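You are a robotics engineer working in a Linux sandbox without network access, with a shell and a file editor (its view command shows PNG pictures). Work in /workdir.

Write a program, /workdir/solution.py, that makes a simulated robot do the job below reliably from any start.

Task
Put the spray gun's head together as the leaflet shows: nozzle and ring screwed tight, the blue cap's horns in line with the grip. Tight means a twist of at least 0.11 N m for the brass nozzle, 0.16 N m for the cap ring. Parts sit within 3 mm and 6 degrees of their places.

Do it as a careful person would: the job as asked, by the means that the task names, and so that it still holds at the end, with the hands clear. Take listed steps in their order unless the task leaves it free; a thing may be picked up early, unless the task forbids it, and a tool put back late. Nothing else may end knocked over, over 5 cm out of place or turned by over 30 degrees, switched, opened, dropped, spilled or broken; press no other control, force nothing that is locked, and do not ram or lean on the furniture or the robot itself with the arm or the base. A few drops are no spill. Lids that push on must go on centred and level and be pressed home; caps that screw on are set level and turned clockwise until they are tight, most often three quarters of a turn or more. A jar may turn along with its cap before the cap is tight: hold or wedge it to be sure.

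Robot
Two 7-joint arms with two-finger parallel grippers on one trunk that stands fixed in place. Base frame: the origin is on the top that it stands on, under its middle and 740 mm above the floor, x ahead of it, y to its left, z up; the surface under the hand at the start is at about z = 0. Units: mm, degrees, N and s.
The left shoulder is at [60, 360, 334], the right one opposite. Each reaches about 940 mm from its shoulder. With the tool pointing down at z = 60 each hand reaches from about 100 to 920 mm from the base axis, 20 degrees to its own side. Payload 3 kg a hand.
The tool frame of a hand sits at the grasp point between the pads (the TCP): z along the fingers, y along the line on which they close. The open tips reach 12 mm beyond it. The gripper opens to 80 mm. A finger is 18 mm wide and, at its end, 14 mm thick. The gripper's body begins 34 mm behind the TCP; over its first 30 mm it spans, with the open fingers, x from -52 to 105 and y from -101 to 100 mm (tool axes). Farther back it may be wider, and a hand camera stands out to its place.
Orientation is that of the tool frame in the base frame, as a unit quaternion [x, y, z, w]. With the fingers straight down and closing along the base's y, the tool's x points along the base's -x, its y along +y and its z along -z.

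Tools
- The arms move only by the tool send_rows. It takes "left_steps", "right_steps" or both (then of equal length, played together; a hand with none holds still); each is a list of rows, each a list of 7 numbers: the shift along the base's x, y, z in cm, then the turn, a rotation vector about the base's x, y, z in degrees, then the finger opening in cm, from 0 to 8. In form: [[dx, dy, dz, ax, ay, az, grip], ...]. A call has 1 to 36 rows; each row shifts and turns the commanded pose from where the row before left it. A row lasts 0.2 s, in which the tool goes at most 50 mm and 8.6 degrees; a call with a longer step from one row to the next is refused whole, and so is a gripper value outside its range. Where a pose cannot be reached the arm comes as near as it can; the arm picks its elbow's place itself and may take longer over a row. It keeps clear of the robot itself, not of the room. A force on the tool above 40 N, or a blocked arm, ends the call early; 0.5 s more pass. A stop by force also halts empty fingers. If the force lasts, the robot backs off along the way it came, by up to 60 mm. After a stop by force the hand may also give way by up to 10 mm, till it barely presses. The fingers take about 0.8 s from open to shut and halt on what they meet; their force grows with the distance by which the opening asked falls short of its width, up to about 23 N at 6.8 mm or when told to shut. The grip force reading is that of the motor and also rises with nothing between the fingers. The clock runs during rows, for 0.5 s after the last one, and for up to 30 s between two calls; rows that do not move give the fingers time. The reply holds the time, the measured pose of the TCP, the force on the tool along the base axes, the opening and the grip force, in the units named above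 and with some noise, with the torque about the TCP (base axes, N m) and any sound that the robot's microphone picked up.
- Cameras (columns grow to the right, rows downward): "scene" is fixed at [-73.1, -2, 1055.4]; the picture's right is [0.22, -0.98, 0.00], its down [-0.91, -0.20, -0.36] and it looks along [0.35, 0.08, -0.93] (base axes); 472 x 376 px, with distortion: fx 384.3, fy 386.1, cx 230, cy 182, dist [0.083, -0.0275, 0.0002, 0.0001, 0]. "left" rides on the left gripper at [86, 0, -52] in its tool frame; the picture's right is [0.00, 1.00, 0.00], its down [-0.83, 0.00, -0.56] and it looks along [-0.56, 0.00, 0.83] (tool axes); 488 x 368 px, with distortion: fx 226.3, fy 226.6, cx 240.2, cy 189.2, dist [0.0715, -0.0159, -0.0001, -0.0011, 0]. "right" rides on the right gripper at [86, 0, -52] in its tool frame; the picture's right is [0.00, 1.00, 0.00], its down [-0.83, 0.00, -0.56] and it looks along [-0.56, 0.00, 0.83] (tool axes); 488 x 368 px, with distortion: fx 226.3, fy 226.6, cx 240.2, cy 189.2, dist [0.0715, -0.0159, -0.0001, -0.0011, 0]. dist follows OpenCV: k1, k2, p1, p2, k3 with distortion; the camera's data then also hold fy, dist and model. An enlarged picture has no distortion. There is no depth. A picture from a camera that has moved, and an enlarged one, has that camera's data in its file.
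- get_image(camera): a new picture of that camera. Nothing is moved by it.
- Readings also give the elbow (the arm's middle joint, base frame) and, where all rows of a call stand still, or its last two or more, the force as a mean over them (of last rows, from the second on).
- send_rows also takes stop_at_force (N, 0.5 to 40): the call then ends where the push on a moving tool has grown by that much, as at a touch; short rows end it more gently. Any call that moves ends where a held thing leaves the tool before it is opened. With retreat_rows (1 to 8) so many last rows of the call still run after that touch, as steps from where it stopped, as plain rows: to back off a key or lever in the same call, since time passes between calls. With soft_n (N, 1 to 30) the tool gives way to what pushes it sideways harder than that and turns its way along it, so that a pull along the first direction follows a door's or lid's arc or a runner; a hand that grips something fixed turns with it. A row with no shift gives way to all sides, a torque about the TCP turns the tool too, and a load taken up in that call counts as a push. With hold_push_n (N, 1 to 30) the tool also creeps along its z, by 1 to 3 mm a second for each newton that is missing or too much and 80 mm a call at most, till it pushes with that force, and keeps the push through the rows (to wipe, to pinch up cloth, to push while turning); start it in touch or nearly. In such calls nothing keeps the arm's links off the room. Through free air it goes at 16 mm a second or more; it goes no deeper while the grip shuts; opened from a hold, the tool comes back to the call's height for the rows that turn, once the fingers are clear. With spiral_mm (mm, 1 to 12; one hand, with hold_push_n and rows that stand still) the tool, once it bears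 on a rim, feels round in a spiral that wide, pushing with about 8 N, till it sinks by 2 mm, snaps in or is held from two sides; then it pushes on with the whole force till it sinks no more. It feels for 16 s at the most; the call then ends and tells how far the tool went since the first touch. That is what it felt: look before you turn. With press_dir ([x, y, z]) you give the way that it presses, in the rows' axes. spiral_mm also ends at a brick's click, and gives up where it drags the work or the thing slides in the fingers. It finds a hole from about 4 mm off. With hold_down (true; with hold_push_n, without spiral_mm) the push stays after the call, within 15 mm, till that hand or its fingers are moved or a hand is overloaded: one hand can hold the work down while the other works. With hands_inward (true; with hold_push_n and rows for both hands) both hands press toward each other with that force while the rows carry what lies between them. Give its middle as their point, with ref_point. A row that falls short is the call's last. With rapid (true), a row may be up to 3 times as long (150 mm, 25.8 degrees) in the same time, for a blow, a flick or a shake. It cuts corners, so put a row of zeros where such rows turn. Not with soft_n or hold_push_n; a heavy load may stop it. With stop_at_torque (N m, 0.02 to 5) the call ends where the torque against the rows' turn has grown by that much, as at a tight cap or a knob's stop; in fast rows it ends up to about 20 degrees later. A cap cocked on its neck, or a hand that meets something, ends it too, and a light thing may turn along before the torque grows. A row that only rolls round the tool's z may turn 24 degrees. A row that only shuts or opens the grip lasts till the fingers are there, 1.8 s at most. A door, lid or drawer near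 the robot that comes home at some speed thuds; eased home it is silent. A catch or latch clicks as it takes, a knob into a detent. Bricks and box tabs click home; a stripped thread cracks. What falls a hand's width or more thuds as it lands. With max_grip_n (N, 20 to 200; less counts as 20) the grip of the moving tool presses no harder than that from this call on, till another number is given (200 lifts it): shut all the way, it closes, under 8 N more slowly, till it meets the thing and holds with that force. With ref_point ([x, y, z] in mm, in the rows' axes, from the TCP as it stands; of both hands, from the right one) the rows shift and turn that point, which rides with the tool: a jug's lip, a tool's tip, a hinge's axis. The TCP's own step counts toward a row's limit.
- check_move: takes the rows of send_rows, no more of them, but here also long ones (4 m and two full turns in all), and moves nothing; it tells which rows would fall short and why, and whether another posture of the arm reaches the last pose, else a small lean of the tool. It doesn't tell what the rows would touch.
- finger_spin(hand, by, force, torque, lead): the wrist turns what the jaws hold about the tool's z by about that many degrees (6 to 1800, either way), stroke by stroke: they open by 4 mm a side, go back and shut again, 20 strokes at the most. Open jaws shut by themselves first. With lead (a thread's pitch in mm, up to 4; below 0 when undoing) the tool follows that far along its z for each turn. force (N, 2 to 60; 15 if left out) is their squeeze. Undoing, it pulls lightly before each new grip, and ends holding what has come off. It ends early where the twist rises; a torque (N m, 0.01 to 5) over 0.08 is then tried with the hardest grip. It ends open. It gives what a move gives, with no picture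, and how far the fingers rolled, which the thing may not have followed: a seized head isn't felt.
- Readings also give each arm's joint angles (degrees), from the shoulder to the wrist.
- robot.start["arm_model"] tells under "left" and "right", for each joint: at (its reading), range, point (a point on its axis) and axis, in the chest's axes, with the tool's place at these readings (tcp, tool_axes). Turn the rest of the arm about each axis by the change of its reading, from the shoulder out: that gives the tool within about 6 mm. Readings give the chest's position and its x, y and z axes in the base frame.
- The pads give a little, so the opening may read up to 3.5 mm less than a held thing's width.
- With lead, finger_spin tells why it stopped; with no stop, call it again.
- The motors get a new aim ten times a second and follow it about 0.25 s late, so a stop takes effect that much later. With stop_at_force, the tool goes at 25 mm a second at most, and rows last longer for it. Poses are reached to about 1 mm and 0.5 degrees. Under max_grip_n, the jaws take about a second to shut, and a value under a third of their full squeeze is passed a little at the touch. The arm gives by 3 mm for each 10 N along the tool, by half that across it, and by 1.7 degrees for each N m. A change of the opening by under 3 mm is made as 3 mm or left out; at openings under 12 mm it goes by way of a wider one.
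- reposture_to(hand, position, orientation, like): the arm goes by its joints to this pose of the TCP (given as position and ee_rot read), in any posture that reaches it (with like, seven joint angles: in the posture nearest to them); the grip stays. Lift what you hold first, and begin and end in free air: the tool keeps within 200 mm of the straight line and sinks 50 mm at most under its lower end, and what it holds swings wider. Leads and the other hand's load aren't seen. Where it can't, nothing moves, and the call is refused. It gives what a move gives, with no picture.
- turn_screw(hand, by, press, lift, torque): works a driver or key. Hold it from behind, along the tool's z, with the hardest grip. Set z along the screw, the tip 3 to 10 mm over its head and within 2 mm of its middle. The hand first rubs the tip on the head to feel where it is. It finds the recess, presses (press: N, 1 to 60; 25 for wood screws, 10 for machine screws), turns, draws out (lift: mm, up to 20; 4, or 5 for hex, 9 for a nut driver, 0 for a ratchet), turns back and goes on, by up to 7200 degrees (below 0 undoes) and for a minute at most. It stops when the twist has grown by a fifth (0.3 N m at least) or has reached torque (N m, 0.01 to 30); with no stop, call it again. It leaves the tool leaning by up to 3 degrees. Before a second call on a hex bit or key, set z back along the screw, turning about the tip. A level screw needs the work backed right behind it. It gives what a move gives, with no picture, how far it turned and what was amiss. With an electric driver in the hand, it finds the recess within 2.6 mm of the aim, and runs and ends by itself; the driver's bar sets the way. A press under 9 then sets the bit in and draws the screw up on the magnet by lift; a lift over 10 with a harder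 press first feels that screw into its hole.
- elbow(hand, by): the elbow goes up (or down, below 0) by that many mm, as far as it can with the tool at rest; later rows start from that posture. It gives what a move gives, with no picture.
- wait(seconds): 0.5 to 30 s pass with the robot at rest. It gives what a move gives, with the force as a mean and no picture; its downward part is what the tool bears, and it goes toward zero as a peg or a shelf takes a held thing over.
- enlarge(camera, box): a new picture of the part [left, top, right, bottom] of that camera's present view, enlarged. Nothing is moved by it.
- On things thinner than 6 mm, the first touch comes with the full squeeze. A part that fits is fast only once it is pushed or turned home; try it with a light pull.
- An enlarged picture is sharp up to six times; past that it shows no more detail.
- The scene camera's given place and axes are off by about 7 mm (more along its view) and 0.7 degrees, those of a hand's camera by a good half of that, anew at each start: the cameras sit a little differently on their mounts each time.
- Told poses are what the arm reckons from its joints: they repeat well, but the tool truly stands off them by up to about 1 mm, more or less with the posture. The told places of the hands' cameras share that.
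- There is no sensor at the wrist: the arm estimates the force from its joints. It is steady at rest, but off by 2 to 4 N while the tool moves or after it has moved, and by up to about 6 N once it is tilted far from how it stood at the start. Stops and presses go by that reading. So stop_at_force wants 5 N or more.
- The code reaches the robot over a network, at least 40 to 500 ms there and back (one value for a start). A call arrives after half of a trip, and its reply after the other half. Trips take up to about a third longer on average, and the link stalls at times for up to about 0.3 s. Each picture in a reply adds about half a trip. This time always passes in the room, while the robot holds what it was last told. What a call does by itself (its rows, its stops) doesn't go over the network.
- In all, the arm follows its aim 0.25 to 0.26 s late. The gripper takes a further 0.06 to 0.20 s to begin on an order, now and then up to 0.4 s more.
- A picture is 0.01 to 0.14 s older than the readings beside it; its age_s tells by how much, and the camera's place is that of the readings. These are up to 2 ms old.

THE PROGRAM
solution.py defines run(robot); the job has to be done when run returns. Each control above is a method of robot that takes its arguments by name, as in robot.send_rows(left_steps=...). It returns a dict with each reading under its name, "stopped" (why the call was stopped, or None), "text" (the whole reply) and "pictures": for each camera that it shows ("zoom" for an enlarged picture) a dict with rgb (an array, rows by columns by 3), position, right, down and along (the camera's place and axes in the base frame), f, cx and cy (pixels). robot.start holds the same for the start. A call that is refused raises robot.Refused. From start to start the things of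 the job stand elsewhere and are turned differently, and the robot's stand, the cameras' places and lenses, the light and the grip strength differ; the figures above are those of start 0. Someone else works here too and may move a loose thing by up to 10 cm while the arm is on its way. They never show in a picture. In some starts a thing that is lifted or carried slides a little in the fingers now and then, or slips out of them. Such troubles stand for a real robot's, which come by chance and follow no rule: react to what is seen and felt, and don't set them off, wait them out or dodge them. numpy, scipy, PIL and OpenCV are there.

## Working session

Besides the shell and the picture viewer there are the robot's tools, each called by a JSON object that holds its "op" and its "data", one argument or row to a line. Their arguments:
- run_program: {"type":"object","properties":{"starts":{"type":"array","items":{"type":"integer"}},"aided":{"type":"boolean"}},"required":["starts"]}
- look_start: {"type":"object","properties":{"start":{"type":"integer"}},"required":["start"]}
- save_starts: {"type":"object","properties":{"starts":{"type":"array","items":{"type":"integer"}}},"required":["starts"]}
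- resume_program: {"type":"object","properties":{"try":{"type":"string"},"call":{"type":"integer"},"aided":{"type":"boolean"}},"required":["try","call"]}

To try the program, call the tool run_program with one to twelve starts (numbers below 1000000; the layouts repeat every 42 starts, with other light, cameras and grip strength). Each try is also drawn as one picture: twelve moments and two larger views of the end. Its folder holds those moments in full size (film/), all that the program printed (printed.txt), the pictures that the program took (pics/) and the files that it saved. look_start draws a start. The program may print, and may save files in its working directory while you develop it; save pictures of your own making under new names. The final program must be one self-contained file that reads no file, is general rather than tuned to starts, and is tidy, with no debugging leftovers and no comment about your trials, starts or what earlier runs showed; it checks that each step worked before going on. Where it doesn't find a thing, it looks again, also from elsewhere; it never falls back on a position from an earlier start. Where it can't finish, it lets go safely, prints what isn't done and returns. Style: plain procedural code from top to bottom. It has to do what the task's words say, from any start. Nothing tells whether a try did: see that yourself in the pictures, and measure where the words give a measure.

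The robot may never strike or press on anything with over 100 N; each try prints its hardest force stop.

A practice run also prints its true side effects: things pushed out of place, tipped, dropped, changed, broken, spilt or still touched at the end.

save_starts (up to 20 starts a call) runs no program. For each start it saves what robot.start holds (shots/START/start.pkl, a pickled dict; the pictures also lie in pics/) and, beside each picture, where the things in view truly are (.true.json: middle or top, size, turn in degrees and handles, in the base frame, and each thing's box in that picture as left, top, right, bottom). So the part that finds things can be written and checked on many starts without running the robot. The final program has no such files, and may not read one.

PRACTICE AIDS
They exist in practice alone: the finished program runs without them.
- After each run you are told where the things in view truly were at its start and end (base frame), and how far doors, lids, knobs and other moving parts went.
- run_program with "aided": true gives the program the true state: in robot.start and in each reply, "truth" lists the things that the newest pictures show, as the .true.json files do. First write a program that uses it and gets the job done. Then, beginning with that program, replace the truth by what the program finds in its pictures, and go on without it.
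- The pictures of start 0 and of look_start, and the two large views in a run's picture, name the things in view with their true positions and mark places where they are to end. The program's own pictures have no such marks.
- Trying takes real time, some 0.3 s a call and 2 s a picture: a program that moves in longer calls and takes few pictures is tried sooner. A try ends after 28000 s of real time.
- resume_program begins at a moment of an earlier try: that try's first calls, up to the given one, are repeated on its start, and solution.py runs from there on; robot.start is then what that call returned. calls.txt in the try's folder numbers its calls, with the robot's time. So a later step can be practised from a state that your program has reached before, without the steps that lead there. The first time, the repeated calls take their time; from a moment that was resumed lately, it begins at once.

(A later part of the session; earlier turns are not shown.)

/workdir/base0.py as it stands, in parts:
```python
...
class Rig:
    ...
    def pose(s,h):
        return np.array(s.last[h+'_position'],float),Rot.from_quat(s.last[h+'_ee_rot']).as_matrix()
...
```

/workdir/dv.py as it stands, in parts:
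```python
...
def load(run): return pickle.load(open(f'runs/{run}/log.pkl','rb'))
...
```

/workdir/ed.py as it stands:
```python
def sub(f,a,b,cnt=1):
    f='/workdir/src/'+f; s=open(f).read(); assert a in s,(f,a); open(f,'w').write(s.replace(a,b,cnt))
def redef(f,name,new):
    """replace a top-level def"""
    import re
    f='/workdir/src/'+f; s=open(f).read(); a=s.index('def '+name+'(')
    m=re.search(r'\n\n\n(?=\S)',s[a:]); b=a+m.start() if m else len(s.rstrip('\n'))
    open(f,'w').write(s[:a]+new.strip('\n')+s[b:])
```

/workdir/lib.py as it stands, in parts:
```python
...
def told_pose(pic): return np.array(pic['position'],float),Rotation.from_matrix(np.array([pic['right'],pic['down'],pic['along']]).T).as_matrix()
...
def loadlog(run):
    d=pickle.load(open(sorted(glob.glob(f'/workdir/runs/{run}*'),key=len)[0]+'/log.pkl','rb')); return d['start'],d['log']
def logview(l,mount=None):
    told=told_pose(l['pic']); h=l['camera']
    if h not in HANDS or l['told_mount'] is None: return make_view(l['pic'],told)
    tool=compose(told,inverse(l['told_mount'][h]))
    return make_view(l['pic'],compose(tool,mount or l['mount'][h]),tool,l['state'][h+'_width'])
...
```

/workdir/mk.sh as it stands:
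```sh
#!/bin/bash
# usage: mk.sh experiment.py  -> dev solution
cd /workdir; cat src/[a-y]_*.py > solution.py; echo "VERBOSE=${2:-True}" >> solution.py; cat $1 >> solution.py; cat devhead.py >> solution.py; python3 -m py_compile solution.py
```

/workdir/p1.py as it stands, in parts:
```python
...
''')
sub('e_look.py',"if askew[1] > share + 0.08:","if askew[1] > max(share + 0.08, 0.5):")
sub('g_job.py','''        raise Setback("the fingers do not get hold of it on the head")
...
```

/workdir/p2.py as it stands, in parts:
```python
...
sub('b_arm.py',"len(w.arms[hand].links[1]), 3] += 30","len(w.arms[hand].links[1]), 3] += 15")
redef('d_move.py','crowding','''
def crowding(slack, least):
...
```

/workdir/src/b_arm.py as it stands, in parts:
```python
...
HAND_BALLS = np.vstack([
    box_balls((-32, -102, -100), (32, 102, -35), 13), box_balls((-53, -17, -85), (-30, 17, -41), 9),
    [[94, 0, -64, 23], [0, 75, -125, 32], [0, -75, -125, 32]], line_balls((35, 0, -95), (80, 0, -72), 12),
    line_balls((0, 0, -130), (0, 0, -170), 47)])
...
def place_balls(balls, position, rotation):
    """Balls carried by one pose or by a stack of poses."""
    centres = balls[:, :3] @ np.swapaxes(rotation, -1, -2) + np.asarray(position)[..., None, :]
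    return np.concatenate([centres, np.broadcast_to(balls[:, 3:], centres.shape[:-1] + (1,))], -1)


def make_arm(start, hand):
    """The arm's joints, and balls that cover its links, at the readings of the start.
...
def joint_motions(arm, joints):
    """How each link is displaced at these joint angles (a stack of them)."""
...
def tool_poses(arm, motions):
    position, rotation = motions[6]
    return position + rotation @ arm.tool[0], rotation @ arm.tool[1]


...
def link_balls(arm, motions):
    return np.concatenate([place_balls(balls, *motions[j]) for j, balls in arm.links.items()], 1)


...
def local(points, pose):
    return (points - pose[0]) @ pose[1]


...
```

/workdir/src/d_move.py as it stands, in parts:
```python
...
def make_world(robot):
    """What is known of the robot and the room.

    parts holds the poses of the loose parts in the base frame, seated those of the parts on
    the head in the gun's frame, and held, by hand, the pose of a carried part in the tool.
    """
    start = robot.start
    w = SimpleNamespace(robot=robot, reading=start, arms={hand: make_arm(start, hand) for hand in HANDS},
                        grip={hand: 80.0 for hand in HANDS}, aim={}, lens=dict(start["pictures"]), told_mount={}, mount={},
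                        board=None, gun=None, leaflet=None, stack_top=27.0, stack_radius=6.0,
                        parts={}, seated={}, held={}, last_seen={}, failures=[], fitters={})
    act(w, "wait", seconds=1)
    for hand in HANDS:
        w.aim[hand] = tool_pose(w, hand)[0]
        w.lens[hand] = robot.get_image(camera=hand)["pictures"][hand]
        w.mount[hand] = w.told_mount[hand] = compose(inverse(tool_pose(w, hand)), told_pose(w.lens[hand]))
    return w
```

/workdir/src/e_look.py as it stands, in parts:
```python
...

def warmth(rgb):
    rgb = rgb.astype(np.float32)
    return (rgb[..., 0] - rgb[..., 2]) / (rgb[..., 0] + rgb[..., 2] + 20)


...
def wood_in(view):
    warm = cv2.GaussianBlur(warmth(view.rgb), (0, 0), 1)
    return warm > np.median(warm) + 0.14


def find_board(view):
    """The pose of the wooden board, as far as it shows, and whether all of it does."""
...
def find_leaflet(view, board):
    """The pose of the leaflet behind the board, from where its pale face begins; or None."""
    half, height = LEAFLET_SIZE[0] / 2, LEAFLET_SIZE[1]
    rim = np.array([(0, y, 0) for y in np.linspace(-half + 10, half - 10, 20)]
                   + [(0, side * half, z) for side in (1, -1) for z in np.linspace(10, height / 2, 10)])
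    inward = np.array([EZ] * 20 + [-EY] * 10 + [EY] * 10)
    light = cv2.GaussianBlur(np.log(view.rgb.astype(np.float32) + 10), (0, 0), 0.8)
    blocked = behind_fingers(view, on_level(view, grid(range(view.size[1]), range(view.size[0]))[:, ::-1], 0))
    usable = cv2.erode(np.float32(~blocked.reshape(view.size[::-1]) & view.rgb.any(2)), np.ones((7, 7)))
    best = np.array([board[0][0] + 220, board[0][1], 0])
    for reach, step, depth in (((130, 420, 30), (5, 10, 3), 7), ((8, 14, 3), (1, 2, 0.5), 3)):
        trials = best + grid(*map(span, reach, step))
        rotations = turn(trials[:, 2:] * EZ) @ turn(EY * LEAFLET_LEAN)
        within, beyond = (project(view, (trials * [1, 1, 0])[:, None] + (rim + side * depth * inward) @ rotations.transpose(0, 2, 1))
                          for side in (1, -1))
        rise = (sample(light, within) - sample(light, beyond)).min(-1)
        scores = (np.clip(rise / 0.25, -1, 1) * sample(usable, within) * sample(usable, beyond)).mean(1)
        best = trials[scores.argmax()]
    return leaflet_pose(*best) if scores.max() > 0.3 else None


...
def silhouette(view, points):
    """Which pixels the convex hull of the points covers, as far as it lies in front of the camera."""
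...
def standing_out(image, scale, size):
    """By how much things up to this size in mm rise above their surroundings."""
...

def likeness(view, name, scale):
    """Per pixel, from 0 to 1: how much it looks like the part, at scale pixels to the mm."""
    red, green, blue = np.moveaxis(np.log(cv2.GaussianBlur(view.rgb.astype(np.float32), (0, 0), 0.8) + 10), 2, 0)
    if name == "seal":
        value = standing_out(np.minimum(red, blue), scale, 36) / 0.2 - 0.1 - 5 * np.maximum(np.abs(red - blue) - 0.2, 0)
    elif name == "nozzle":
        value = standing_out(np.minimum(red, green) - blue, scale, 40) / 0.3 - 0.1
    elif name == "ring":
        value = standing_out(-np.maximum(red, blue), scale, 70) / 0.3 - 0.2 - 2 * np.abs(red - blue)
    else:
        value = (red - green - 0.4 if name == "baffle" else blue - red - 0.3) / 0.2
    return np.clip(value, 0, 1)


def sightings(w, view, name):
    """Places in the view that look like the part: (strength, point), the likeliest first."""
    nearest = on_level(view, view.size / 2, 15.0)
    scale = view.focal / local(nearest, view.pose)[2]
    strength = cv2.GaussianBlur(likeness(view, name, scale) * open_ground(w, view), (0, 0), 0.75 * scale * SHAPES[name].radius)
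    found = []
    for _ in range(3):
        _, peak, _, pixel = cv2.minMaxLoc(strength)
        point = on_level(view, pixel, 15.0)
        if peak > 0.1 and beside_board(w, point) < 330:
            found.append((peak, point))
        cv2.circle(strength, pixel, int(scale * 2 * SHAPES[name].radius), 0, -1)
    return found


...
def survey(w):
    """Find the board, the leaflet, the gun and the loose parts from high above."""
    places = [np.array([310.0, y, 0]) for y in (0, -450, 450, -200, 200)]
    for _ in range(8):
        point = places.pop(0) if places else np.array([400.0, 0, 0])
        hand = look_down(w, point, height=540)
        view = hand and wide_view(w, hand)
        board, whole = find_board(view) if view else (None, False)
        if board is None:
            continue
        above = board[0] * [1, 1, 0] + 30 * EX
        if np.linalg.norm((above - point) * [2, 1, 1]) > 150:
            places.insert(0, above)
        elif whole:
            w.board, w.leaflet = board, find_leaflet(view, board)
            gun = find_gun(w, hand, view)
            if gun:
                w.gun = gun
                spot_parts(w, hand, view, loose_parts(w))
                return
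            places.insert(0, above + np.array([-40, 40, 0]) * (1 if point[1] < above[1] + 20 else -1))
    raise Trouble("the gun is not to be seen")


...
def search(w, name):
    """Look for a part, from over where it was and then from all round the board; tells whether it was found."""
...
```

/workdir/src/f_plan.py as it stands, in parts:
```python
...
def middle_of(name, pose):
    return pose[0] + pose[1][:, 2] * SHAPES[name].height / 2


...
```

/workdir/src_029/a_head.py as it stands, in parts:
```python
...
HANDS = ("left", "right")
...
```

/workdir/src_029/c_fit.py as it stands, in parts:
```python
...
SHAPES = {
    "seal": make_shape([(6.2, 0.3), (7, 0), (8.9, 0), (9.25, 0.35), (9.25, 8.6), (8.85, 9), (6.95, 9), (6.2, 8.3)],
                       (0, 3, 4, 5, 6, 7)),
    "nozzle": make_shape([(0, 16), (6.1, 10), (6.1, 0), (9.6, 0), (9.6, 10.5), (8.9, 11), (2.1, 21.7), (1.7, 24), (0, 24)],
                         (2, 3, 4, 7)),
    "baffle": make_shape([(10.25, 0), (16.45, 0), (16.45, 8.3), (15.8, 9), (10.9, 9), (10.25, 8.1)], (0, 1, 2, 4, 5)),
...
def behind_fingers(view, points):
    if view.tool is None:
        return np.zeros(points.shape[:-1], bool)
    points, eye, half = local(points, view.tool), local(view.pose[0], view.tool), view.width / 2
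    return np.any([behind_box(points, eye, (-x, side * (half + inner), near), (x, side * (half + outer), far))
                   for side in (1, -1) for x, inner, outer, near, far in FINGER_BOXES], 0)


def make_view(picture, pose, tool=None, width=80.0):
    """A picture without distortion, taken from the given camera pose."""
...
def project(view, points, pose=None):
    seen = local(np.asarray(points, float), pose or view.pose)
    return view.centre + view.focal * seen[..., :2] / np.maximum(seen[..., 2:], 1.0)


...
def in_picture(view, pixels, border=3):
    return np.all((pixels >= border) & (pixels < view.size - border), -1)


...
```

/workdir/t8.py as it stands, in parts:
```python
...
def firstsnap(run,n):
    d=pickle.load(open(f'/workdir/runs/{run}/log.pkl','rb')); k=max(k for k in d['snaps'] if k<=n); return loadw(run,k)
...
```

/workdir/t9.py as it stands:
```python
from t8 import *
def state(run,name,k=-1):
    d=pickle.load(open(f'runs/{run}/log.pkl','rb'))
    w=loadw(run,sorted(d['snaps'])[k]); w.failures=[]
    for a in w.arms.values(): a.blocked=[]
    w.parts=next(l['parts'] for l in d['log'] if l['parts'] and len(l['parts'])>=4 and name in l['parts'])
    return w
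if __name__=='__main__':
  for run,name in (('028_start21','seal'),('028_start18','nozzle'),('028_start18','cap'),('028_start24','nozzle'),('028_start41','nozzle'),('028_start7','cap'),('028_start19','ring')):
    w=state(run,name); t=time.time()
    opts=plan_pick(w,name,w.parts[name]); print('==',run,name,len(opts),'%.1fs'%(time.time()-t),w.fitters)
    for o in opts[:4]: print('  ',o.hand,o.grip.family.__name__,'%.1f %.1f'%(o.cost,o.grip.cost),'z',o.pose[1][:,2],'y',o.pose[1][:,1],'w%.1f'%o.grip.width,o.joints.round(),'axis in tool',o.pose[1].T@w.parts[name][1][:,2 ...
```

```bash
cd /workdir && for r in 030_start4 030_start11 030_start16 030_start8 030_start14 029_start6 029_start7 029_start18 029_start24; do echo "== $r"; grep -B3 -A9 "not where it was seen" runs/$r/dbg.txt | grep -v "SNAP\|board\|send_r" | grep "recognise \(nozzle\|$(grep -m1 -o 'The [a-z]*: it is not where' runs/$r/dbg.txt | cut -d' ' -f2 | tr -d :)\)\|not where\|DOWN" | cut -c1-150; done
```

```text
== 030_start4
   recognise nozzle [ 162.3 -110.4    7.6] 118 [6. 0. 0.]
The nozzle: it is not where it was seen. Beginning again.
   recognise nozzle [172.5 -42.8  12.2] 3 [ 84. 100.  95.]
   recognise nozzle [172.8 -43.4  12.2] 2 [72. 93. 55.]
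The nozzle: it is not where it was seen. Beginning again.
   recognise nozzle [173.7 -42.9  12.5] 5 [78. 99. 96.]
== 030_start11
   recognise nozzle [ 342.1 -347.5    9.8] 90 [72. 95. 35.]
The nozzle: it is not where it was seen. Beginning again.
   recognise nozzle [ 342.4 -347.3    9.3] 90 [64. 95. 98.]
   recognise nozzle [ 341.8 -347.6    9.3] 90 [72. 95. 36.]
The nozzle: it is not where it was seen. Beginning again.
   recognise nozzle [ 342.8 -347.2    9.4] 90 [63. 94. 99.]
== 030_start16
   recognise nozzle [219.3 174.7  17.8] 89 [60. 97. 22.]
The nozzle: it is not where it was seen. Beginning again.
   recognise nozzle [217.4 172.7  18.1] 90 [61. 87. 99.]
   recognise nozzle [219.8 175.   17.4] 93 [62. 99. 22.]
The nozzle: it is not where it was seen. Beginning again.
   recognise nozzle [217.5 173.   18.1] 90 [61. 87. 99.]
== 030_start8
   recognise seal [172.7 150.1   9.4] 91 [9. 0. 0.]
The seal: it is not where it was seen. Beginning again.
   recognise seal [148.7 190.6   6.5] 2 [58. 52. 98.]
   recognise nozzle [345.2 261.8  17.3] 112 [52. 77. 40.]
   recognise nozzle [363.8 261.9  17.3] 112 [62. 75. 29.]
   recognise nozzle [330.3 261.8  17.3] 112 [49. 67. 48.]
== 030_start14
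   recognise cap [ 249.4 -242.6   32.8] 58 [ 9.  4. 65.]
The cap: it is not where it was seen. Beginning again.
   recognise cap [ 254.  -205.9   27.1] 1 [ 76.  92. 100.]
== 029_start6
   recognise nozzle [ 301.5 -193.1   17.4] 115 [25. 67. 93.]
The nozzle: it is not where it was seen. Beginning again.
   recognise nozzle [ 295.6 -162.    18.6] 91 [69. 79. 99.]
== 029_start7
   recognise nozzle [ 376.9 -223.6   16.6] 124 [ 7.  0. 10.]
The nozzle: it is not where it was seen. Beginning again.
   recognise nozzle [ 295.  -249.6   21.1] 1 [80. 94. 99.]
== 029_start18
   recognise nozzle [418.8  86.5  17.8] 107 [ 8.  0. 26.]
The nozzle: it is not where it was seen. Beginning again.
   recognise nozzle [424.8  39.7  18.2] 89 [ 59.  91. 100.]
== 029_start24
   recognise nozzle [ 332.4 -319.1   17. ] 124 [16.  0.  0.]
The nozzle: it is not where it was seen. Beginning again.
   recognise nozzle [ 354.1 -372.7   18.3] 90 [ 66.  91. 100.]
```

```bash
cd /workdir && cat > v19.py <<'EOF'
from lib import *
ims=[]
def W(l):
    w=SimpleNamespace(gun=l['gun'],board=l['board'],leaflet=l['leaflet'],stack_top=l['stack'][0],stack_radius=l['stack'][1],arms=ARMS); return w
import re
for run,pat in (('030_start4','172.8 -43.4'),('030_start11','342.1 -347.5'),('030_start16','219.3 174.7'),('030_start8','363.8 261.9')):
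    st,log=loadlog(run); ARMS={h:make_arm(st,h) for h in HANDS}
    L=open(f'runs/{run}/dbg.txt').read().split('\n'); i=next(i for i,l in enumerate(L) if pat in l)
    n=next(int(m.group(1)) for l in L[i::-1] for m in [re.match(r'\s+\[(\d+)\]',l)] if m)
    pt=np.array(re.search(r'\[([^\]]*)\]',L[i]).group(1).split(),float)
    c=[l for l in log if l['n']>n and l['by'] in('look_closely','spot_parts','close_view')][:14]
    l=next(l for l in c if np.linalg.norm(project(logview(l),pt)-logview(l).size/2)<60); v=logview(l)
    sc=v.focal/np.linalg.norm(pt-v.pose[0]); print(run,l['n'],l['by'],sc,v.rgb.shape)
    a=likeness(v,'nozzle',sc)
    red, green, blue = np.moveaxis(np.log(cv2.GaussianBlur(v.rgb.astype(np.float32), (0, 0), 0.8) + 10), 2, 0)
    g=lambda a:np.dstack([np.uint8(np.clip(a,0,1)*255)]*3)
    ims.append(np.hstack([v.rgb,g(a),g(np.minimum(red,green)-blue)]))
cv2.imwrite('v.png',np.vstack([cv2.resize(i,(1464,368)) for i in ims])[...,::-1])
EOF
python3 v19.py
```

```text
030_start4 158 look_closely 5.5159463951473295 (372, 488, 3)
030_start11 43 look_closely 5.471743816348214 (372, 488, 3)
030_start16 54 look_closely 5.47903957622969 (372, 488, 3)
030_start8 30 spot_parts 3.058544354512669 (372, 488, 3)
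```

View /workdir/v.png

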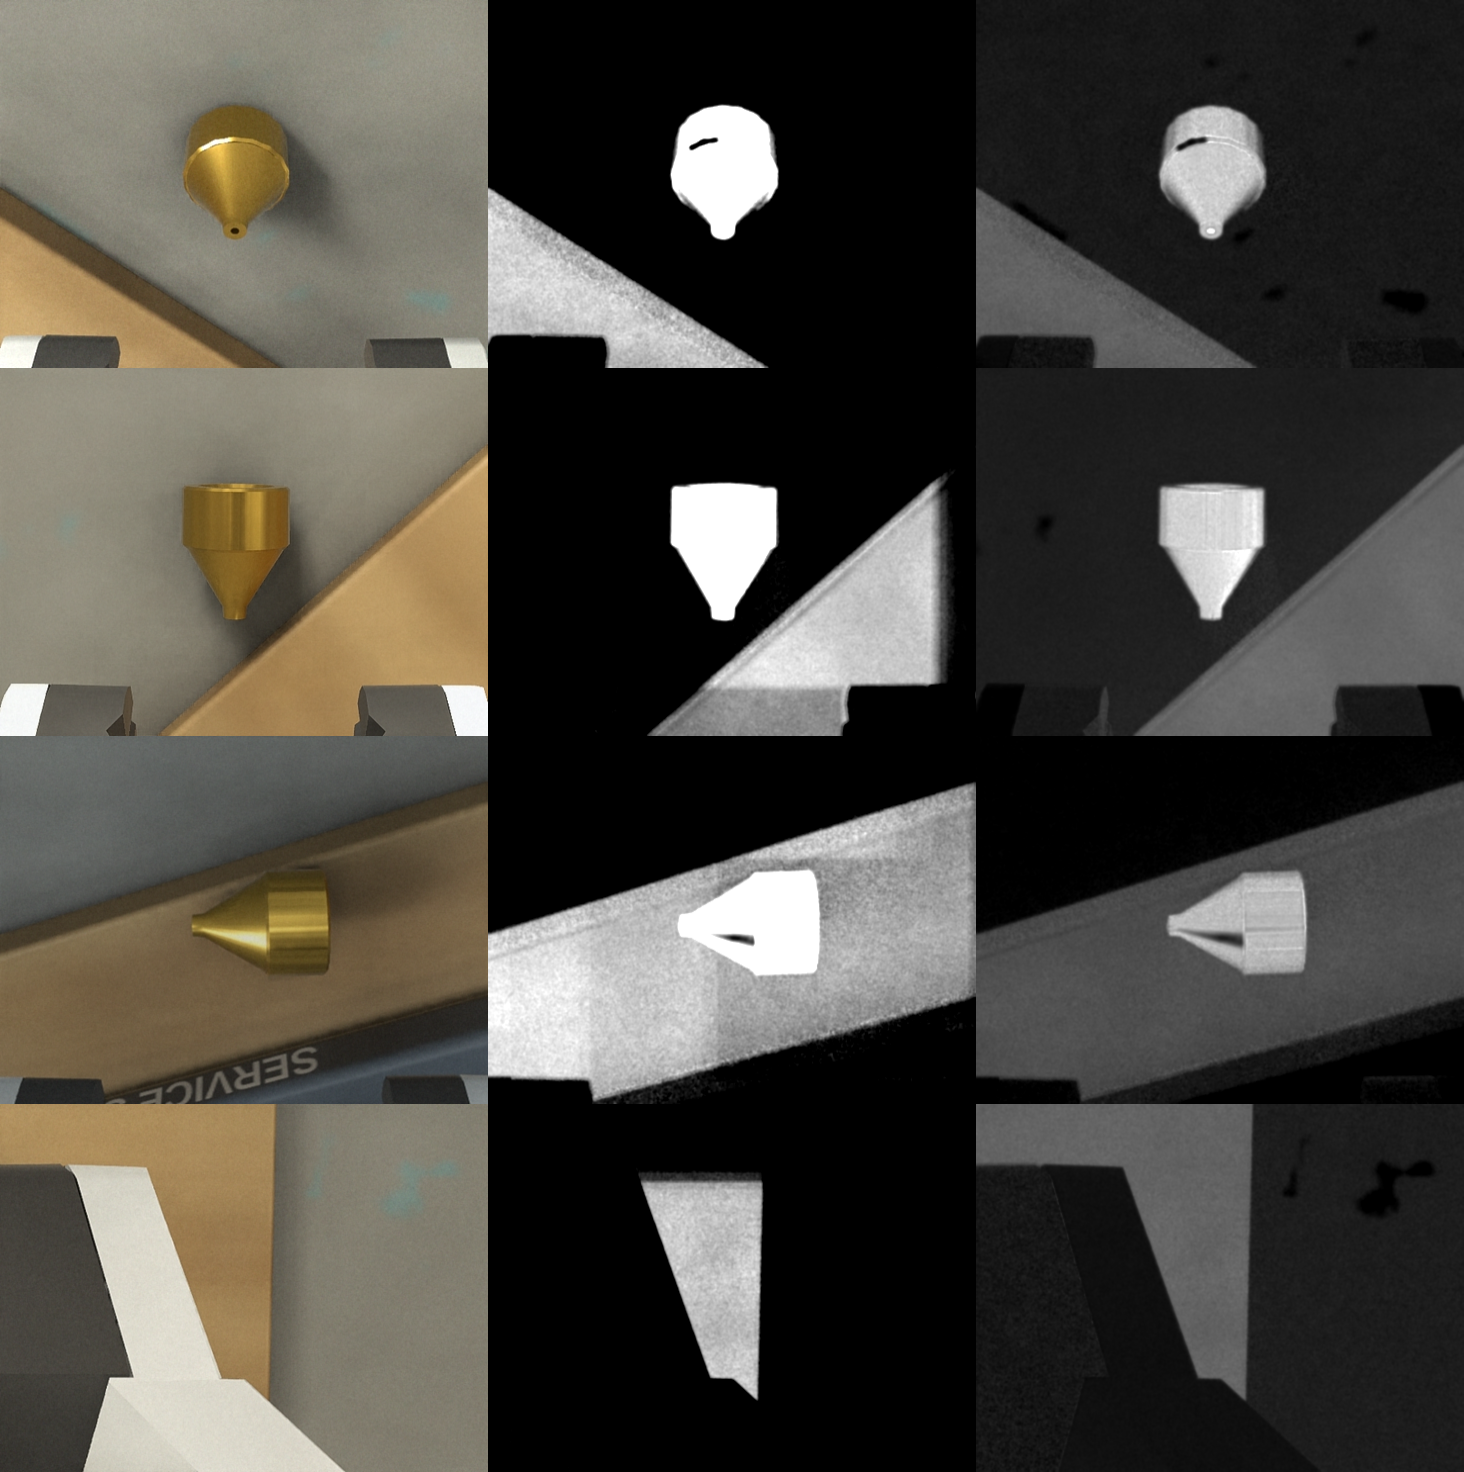

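```bash
cd /workdir && cat > v20.py <<'EOF'
from lib import *
for d in sorted(glob.glob('runs/029_*')+glob.glob('runs/030_*')):
    st,log=loadlog(d[5:]); res={}
    for l in log:
        if l['camera'] not in HANDS or not l['parts'] or 'nozzle' not in l['parts'] or l['held'] or l['gun'] is None: continue
        v=logview(l); pose=l['parts']['nozzle']; px=project(v,middle_of('nozzle',pose))
        if not in_picture(v,px,20) or behind_fingers(v,middle_of('nozzle',pose)): continue
        red, green, blue = np.moveaxis(np.log(cv2.GaussianBlur(v.rgb.astype(np.float32), (0, 0), 0.8) + 10), 2, 0); y=np.minimum(red,green)-blue
        m=silhouette(v,pose[0]+SHAPES['nozzle'].hull@pose[1].T)
        wide='dist' in l['pic']
        if m.sum()<10: continue
        res.setdefault((l['camera'][0],'wide' if wide else 'zoom'),[]).append(np.percentile(y[m],[30,70]))
        if wide:
            wd=cv2.erode(np.uint8(wood_in(v)),np.ones((5,5)))>0
            if wd.sum()>500: res.setdefault((l['camera'][0],'wood'),[]).append(np.percentile(y[wd],[50,98]))
    print(d[5:],' '.join(f'{k[0]}{k[1]} {np.median(a,0)}' for k,a in sorted(res.items())))
EOF
OMP_NUM_THREADS=1 python3 v20.py
```

```text
029_start10 lzoom [0.59 0.75] rwide [0.5  0.63] rwood [0.31 0.34] rzoom [0.66 0.78]
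029_start18 rzoom [0.65 0.8 ]
029_start19 lwide [0.39 0.64] lwood [0.35 0.38] lzoom [0.71 0.79] rzoom [0.68 0.83]
029_start21 lwide [0.29 0.51] lwood [0.33 0.36] lzoom [0.5  0.77] rzoom [0.56 0.79]
029_start24 lzoom [0.48 0.55] rzoom [0.61 0.74]
029_start30 lzoom [0.68 0.81] rzoom [0.55 0.79]
029_start31 lzoom [0.73 0.85] rzoom [0.4  0.79]
029_start35 lzoom [0.74 0.84] rzoom [0.57 0.76]
029_start4 lzoom [0.55 0.78] rwide [0.24 0.56] rwood [0.34 0.37] rzoom [0.56 0.79]
029_start41 lzoom [0.6  0.82] rzoom [0.48 0.7 ]
029_start6 lzoom [0.65 0.78] rzoom [0.55 0.82]
029_start7 lzoom [0.65 0.83] rwide [0.5  0.67] rwood [0.38 0.41] rzoom [0.72 0.88]
030_start11 lzoom [0.62 0.87] rzoom [0.81 0.85]
030_start12 lzoom [0.6  0.88]
030_start13 rzoom [0.64 0.77]
030_start14 lzoom [0.42 0.74] rzoom [0.45 0.75]
030_start15 lzoom [0.71 0.83]
030_start16 rwide [0.38 0.53] rwood [0.3  0.33] rzoom [0.61 0.73]
030_start17 lzoom [0.71 0.82] rzoom [0.68 0.81]
030_start21 lwide [0.28 0.53] lwood [0.33 0.36] lzoom [0.51 0.77] rwide [0.33 0.55] rwood [0.35 0.38] rzoom [0.56 0.79]
030_start4 lwide [0.26 0.56] lwood [0.36 0.4 ] lzoom [0.55 0.8 ] rwide [0.23 0.55] rwood [0.33 0.37] rzoom [0.45 0.79]
030_start5 lzoom [0.76 0.89] rzoom [0.61 0.88]
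030_start8 lzoom [0.59 0.81] rwide [0.31 0.6 ] rwood [0.38 0.43]
030_start9 lzoom [0.66 0.92] rzoom [0.64 0.79]
```

```bash
cd /workdir && cat > p4.py <<'EOF'
from ed import *
redef('e_look.py','likeness','''
def likeness(w, view, name, scale):
    """Per pixel, from 0 to 1: how much it looks like the part, at scale pixels to the mm."""
    red, green, blue = channels(view)
    if name == "seal":
        value = standing_out(np.minimum(red, blue), scale, 36) / 0.2 - 0.1 - 5 * np.maximum(np.abs(red - blue) - 0.2, 0)
    elif name == "nozzle":
        value = (yellowness(view) - w.wood_yellowness - 0.06) / 0.15
    elif name == "ring":
        value = standing_out(-np.maximum(red, blue), scale, 70) / 0.3 - 0.2 - 2 * np.abs(red - blue)
    else:
        value = (red - green - 0.4 if name == "baffle" else blue - red - 0.3) / 0.2
    return np.clip(value, 0, 1)
''')
sub('e_look.py','''def warmth(rgb):
    rgb = rgb.astype(np.float32)
    return (rgb[..., 0] - rgb[..., 2]) / (rgb[..., 0] + rgb[..., 2] + 20)
''','''def channels(view):
    """The logarithms of the red, green and blue pictures."""
    return np.moveaxis(np.log(cv2.GaussianBlur(view.rgb.astype(np.float32), (0, 0), 0.8) + 10), 2, 0)


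def yellowness(view):
    red, green, blue = channels(view)
    return np.minimum(red, green) - blue
''')
sub('e_look.py','''    warm = cv2.GaussianBlur(warmth(view.rgb), (0, 0), 1)
    return warm > np.median(warm) + 0.14
''','''    red, _, blue = channels(view)
    return red - blue > np.median(red - blue) + 0.29
''')
sub('e_look.py','''    light = cv2.GaussianBlur(np.log(view.rgb.astype(np.float32) + 10), (0, 0), 0.8)
''','''    light = np.dstack(channels(view))
''')
sub('e_look.py',"likeness(view, name, scale)","likeness(w, view, name, scale)",9)
sub('e_look.py','''            w.board, w.leaflet = board, find_leaflet(view, board)
''','''            w.board, w.leaflet = board, find_leaflet(view, board)
            w.wood_yellowness = np.median(yellowness(view)[wood_in(view)])
''')
sub('d_move.py',"leaflet=None, stack_top","leaflet=None, wood_yellowness=None, stack_top")
EOF
python3 p4.py; grep -n "warmth" src/*.py; cat > v21.py <<'EOF'
from lib import *
import sys
def mkw(st,l,wood):
    return SimpleNamespace(gun=l['gun'],board=l['board'],leaflet=l['leaflet'],stack_top=l['stack'][0],stack_radius=l['stack'][1],arms={h:make_arm(st,h) for h in HANDS},wood_yellowness=wood)
for d in sorted(glob.glob('runs/029_*')+glob.glob('runs/030_*')):
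    st,log=loadlog(d[5:]); i=next(i for i,l in enumerate(log) if l['gun'] is not None)
    l0=[l for l in log[:i] if 'dist' in l['pic']][-1]; v=logview(l0); wood=np.median(yellowness(v)[wood_in(v)])
    b,whole=find_board(v); lf=find_leaflet(v,b); out=[]
    for l in [dict(l0,gun=log[i]['gun'],board=log[i]['board'],leaflet=log[i]['leaflet'])]+[l for l in log[i:] if 'dist' in l['pic'] and 'nozzle' not in l['seated']][:3]:
        w=mkw(st,l,wood); v=logview(l); T=[t for t in l['truth'] if t['name']=='brass nozzle']
        out.append([(round(float(p),2),int(np.linalg.norm((pt-T[0]['centre'])[:2])) if T else None) for p,pt in sightings(w,v,'nozzle')])
    print(d[5:],'wood %.2f'%wood,whole,(b[0]-log[i]['board'][0]).round(1),(lf[0]-log[i]['leaflet'][0]).round(),out)
EOF
OMP_NUM_THREADS=1 python3 v21.py
```

```text
029_start10 wood 0.30 True [-0.  0.  0.] [-0.  0.  0.] [[(0.71, 1), (0.13, 20), (0.13, 18)], [(0.71, 3), (0.15, 15), (0.14, 18)], [], [(0.7, 5), (0.19, 12), (0.12, 16)]]
029_start18 wood 0.34 True [-0. -0.  0.] [-0. -0.  0.] [[(0.7, 4), (0.14, 23), (0.11, 14)], [(0.67, 3), (0.17, 14), (0.14, 20)]]
029_start19 wood 0.38 True [-0.  0.  0.] [-0.  0.  0.] [[(0.38, 3)], [(0.48, 3)]]
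029_start21 wood 0.35 True [-0. -0.  0.] [-1. -0.  0.] [[(0.43, 0)], [(0.47, 2)], [(0.34, 2)], [(0.47, 3)]]
029_start24 wood 0.30 True [-0.  0.  0.] [-0.  0.  0.] [[(0.69, 5), (0.17, 13), (0.1, 22)], [(0.7, 4), (0.12, 23), (0.11, 15)]]
029_start30 wood 0.39 True [-0. -0.  0.] [-0. -0.  0.] [[(0.2, 12)]]
029_start31 wood 0.37 True [-0.  0.  0.] [-0.  0.  0.] [[(0.69, 2), (0.12, 18), (0.11, 20)]]
029_start35 wood 0.34 True [ 0. -0.  0.] [ 0. -0.  0.] [[(0.5, 7)], [(0.35, 3)], [(0.31, 1)], [(0.6, 2)]]
029_start4 wood 0.34 True [-0.  0.  0.] [-1.  2.  0.] [[(0.44, 5)], [(0.44, 11)], [(0.49, 6)], [(0.39, 15)]]
029_start41 wood 0.29 True [-0. -0.  0.] [-1. -2.  0.] [[(0.73, 6), (0.15, 12), (0.13, 24)], [(0.35, 4)]]
029_start6 wood 0.32 True [-0. -0.  0.] [-0. -0.  0.] [[(0.6, 2)], [(0.54, 3)]]
029_start7 wood 0.38 True [-0. -0.  0.] [-0. -0.  0.] [[(0.62, 4), (0.1, 15)], [(0.56, 4), (0.19, 12), (0.12, 16)], [(0.63, 3)], [(0.64, 0), (0.12, 16), (0.12, 17)]]
030_start11 wood 0.39 True [-0.  0.  0.] [-0.  2.  0.] [[(0.56, 6), (0.11, 16)], [(0.5, 4)], [(0.5, 4)], [(0.51, 4), (0.1, 14)]]
030_start12 wood 0.35 True [-0. -0.  0.] [-0. -0.  0.] [[(0.37, 8)]]
030_start13 wood 0.31 True [ 0. -0.  0.] [ 0. -0.  0.] [[(0.63, 2)]]
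030_start14 wood 0.31 True [0. 0. 0.] [-1.  0.  0.] [[(0.72, 8), (0.2, 11), (0.11, 27)]]
030_start15 wood 0.38 True [0. 0. 0.] [0. 2. 0.] [[(0.67, 7), (0.17, 11), (0.1, 24)]]
030_start16 wood 0.30 True [-0.  0.  0.] [-0.  0.  0.] [[(0.65, 0), (0.11, 18), (0.11, 18)], [(0.52, 3)], [(0.5, 3)], [(0.52, 3)]]
030_start17 wood 0.36 True [0. 0. 0.] [0. 0. 0.] [[(0.48, 8)]]
030_start21 wood 0.35 True [-0.  0.  0.] [-0.  0.  0.] [[(0.42, 1)], [(0.46, 4)], [(0.32, 4)], [(0.47, 2)]]
030_start4 wood 0.33 True [-0. -0.  0.] [-0. -0.  0.] [[(0.49, 7)], [(0.46, 11)], [(0.49, 5)], [(0.42, 11)]]
030_start5 wood 0.34 True [-0. -0.  0.] [-2. -2.  0.] [[(0.74, 2), (0.16, 19), (0.15, 17)]]
030_start8 wood 0.36 True [-0.  0.  0.] [-0.  0.  0.] [[(0.6, 2), (0.1, 19)], []]
030_start9 wood 0.30 True [-0. -0.  0.] [-0. -0.  0.] [[(0.5, 5), (0.11, 13)]]
```

```bash
cd /workdir && sed -i 's/int(scale \* 2 \* SHAPES\[name\].radius), 0, -1)/int(scale * 2.6 * SHAPES[name].radius), 0, -1)/' src/e_look.py && cat > t20.py <<'EOF'
from t9 import *
for run,n,h,qs in (('030_start9',147,'left',[[12,35,39,121,-38,36,-132],[15,39,36,120,-41,34,-129]]),('030_start21',331,'left',[[106,59,-82,171,76,84,-50],[99,47,-66,162,59,83,-58]])):
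    w=firstsnap(run,n); a=w.arms[h]
    print(run,w.gun[0],w.stack_top,w.leaflet[0],w.board[0])
    for q in qs:
        m=joint_motions(a,np.array([q],float))
        for j,b in list(a.links.items())+[('hand',None)]:
            B=place_balls(b,*m[j])[0] if b is not None else place_balls(HAND_BALLS,*tool_poses(a,m))[0]
            for nm,f in (('gun',gun_gap),('room',room_gap),('ground',ground_gap)):
                g=f(w,B[:,None]); k=g.argmin()
                if g[k]<45: print('   ',q,j,nm,k,len(B),g[k].round(),B[k].round())
EOF
python3 t20.py; sed -n 1,3p runs/030_start9/calls.txt; ls runs/030_start9/film runs/030_start9/pics | head -30
```

```text
030_start9 [309.49  -4.98 149.2 ] 44.8 [479.34 -64.2    0.  ] [328.12  -0.23   4.5 ]
    [12, 35, 39, 121, -38, 36, -132] hand gun 23 97 23.0 [ 360. -138.  128.   13.]
    [12, 35, 39, 121, -38, 36, -132] hand room 86 97 27.0 [ 491. -135.  145.   23.]
    [15, 39, 36, 120, -41, 34, -129] 4 gun 10 12 30.0 [387.  -5. 253.  55.]
    [15, 39, 36, 120, -41, 34, -129] hand gun 20 97 10.0 [ 362. -121.   95.   13.]
    [15, 39, 36, 120, -41, 34, -129] hand room 86 97 19.0 [ 483. -138.  110.   23.]
030_start21 [310.83 144.42 149.04] 27.0 [499.25 152.01   0.  ] [329.41 148.01   4.5 ]
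    [106, 59, -82, 171, 76, 84, -50] 2 room 0 3 25.0 [ 47.  46. 440.  58.]
    [106, 59, -82, 171, 76, 84, -50] hand gun 1 97 15.0 [290. 276. 129.  13.]
    [99, 47, -66, 162, 59, 83, -58] 5 gun 0 3 24.0 [331. 309. 165.  48.]
    [99, 47, -66, 162, 59, 83, -58] hand gun 95 97 9.0 [284. 304. 128.  47.]
    [99, 47, -66, 162, 59, 83, -58] hand ground 26 97 10.0 [248. 372.  32.  13.]
1 1.6 s wait
2 1.8 s get_image
3 2.1 s get_image
runs/030_start9/film:
00_0s.png
01_17s.png
02_36s.png
03_55s.png
04_75s.png
05_93s.png
06_118s.png
07_214s.png
08_260s.png
09_306s.png
10_361s.png
11_484s.png

runs/030_start9/pics:
000_left.json
000_left.png
000_right.json
000_right.png
000_scene.json
000_scene.png
002_left.json
002_left.png
003_right.json
003_right.png
004_zoom.json
004_zoom.png
005_zoom.json
005_zoom.png
006_zoom.json
```

```bash
cd /workdir && cat snap.py; grep -n "^14[3-7] " runs/030_start9/calls.txt; cat > e13.py <<'EOF'
def job(robot):
    r=robot.send_rows(left_steps=[[0,0,-.5,0,0,0,5.8]]*4+[[0,0,0,0,0,0,5.8]]*2)
    robot.get_image(camera='scene'); robot.enlarge(camera='scene',box=[130,80,330,240])
    robot.get_image(camera='right')
EOF
./mk.sh e13.py True
```

```text
# usage: snap.py run n  -> writes blob.py with BLOB, N
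import sys,pickle,base64,zlib,glob
d=pickle.load(open(sorted(glob.glob(f'/workdir/runs/{sys.argv[1]}*'),key=len)[0]+'/log.pkl','rb')); n=int(sys.argv[2])
open('/workdir/blob.py','w').write(f"BLOB={base64.b64encode(zlib.compress(d['snaps'][n]))!r}\nNCALL={n}\n")
143:143 316.5 s reposture_to
144:144 316.8 s enlarge
145:145 319.2 s send_rows
146:146 322.8 s send_rows
147:147 324.7 s send_rows
```

{"op": "resume_program", "data": {
  "try": "030_start9",
  "call": 145,
  "aided": true
}}

```text
start 9: the program ran to its end; ended at 310 s after 4 calls; force stops 0; side effects: none; picture: runs/032_start9/film.png
truly, at the start (base frame, mm): nozzle seal middle [235.0, 168.0, 14.0], turned -86.0 degrees; air baffle middle [420.0, 254.0, 14.0], turned -97.0 degrees; air cap middle [316.0, -308.0, 18.0], turned -142.0 degrees; brass nozzle middle [268.0, -224.0, 18.0], turned 14.0 degrees; cap ring middle [404.0, -90.0, 20.0], turned -151.0 degrees; spray gun leaflet middle [576.0, -69.0, 133.0], turned -92.0 degrees; spray gun middle [310.0, 13.0, 93.0], turned -90.0 degrees
truly, at the end (base frame, mm): air baffle middle [310.0, -5.0, 154.0], turned -98.0 degrees; air cap middle [310.0, -5.0, 176.0], turned -89.0 degrees; cap ring middle [404.0, -90.0, 20.0], turned -151.0 degrees; spray gun work board middle [330.0, 0.0, 5.0], turned -90.0 degrees; spray gun middle [310.0, 13.0, 93.0], turned -90.0 degrees; spray gun leaflet middle [576.0, -69.0, 133.0], turned -92.0 degrees
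  [1] 308.9 send_r l  p[402.5, -91.6, 58.8] F[-1.3, 1.2, 0.5] T[-0.21, -0.23, 0.03] w58.3/0.0 q[14, 38, 37, 120, -40, 35, -130]  
calls 4 pics 3 real 4 cpu 1
```

View /workdir/runs/032_start9/film.png

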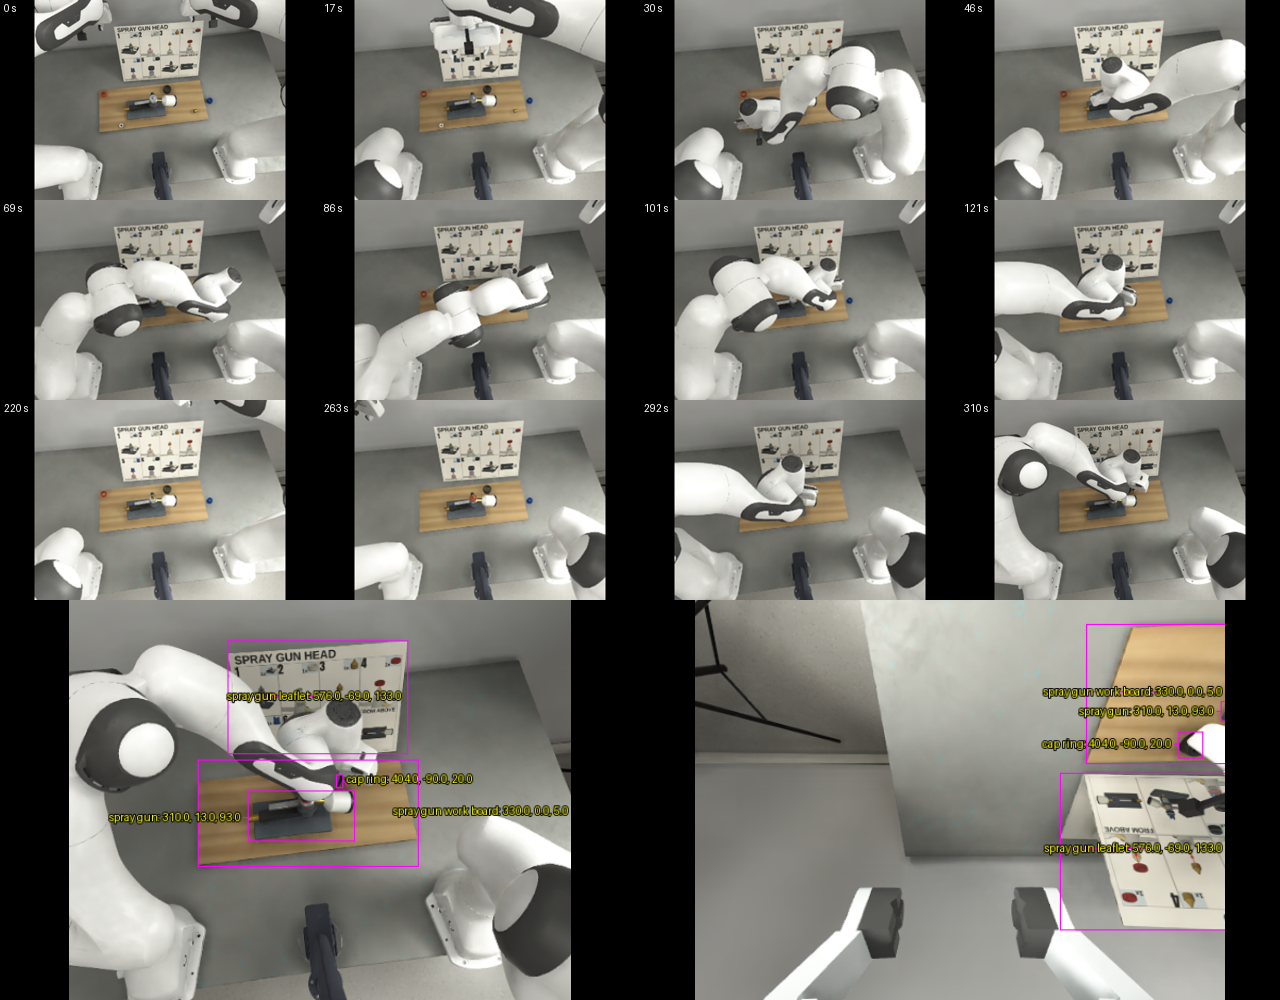

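```bash
cd /workdir && cat > v22.py <<'EOF'
from lib import *
st0=pickle.load(open('runs/030_start9/log.pkl','rb'))['start']
arms={h:make_arm(st0,h) for h in HANDS}
for h in HANDS: print(h,np.array(st0['arm_model'][h]['axis']).round(2).tolist(),st0['arm_model'][h]['at'],st0['arm_model'][h]['range'])
def over(pic,qs,s=2):
    v=make_view(pic,told_pose(pic)); im=cv2.resize(v.rgb,None,fx=s,fy=s,interpolation=cv2.INTER_CUBIC)
    for h,q in qs.items():
        a=arms[h]; m=joint_motions(a,np.array([q],float))
        for B,c in ((link_balls(a,m)[0],(255,0,0)),(place_balls(HAND_BALLS[::4],*tool_poses(a,m))[0],(0,160,0))):
            for b in B:
                d=local(b[:3],v.pose)[2]
                if d>100: cv2.circle(im,tuple(np.int32((project(v,b[:3])+.5)*s)),int(b[3]*v.focal/d*s),c,1,cv2.LINE_AA)
    return im
st,log=loadlog('032_start9'); l=log[0]
a=over(l['pic'],{h:l['state'][h+'_joint angles'] for h in HANDS})
b=over(st0['pictures']['scene'],{h:st0[h+'_joint angles'] for h in HANDS})
cv2.imwrite('v.png',np.hstack([a,b])[...,::-1])
EOF
python3 v22.py
```

```text
left [[0.0, 0.0, -1.0], [0.18, 0.98, 0.0], [0.16, -0.03, -0.99], [0.27, 0.96, 0.02], [-0.88, 0.24, 0.4], [0.26, 0.96, -0.0], [0.0, 0.0, 1.0]] [10.11, -9.42, 5.72, 123.18, 1.02, 66.21, 15.34] [[-164.0, 164.0], [-99.0, 99.0], [-164.0, 164.0], [6.0, 174.0], [-164.0, 164.0], [-33.0, 179.0], [-209.0, 119.0]]
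right [[0.0, 0.0, 1.0], [-0.12, 0.99, 0.0], [-0.14, -0.02, 0.99], [-0.22, 0.98, -0.01], [0.88, 0.19, -0.43], [-0.21, 0.98, -0.0], [0.0, 0.0, -1.0]] [7.0, -8.08, 5.74, 123.68, 0.89, 64.34, 12.31] [[-164.0, 164.0], [-99.0, 99.0], [-164.0, 164.0], [6.0, 174.0], [-164.0, 164.0], [-33.0, 179.0], [-209.0, 119.0]]
```

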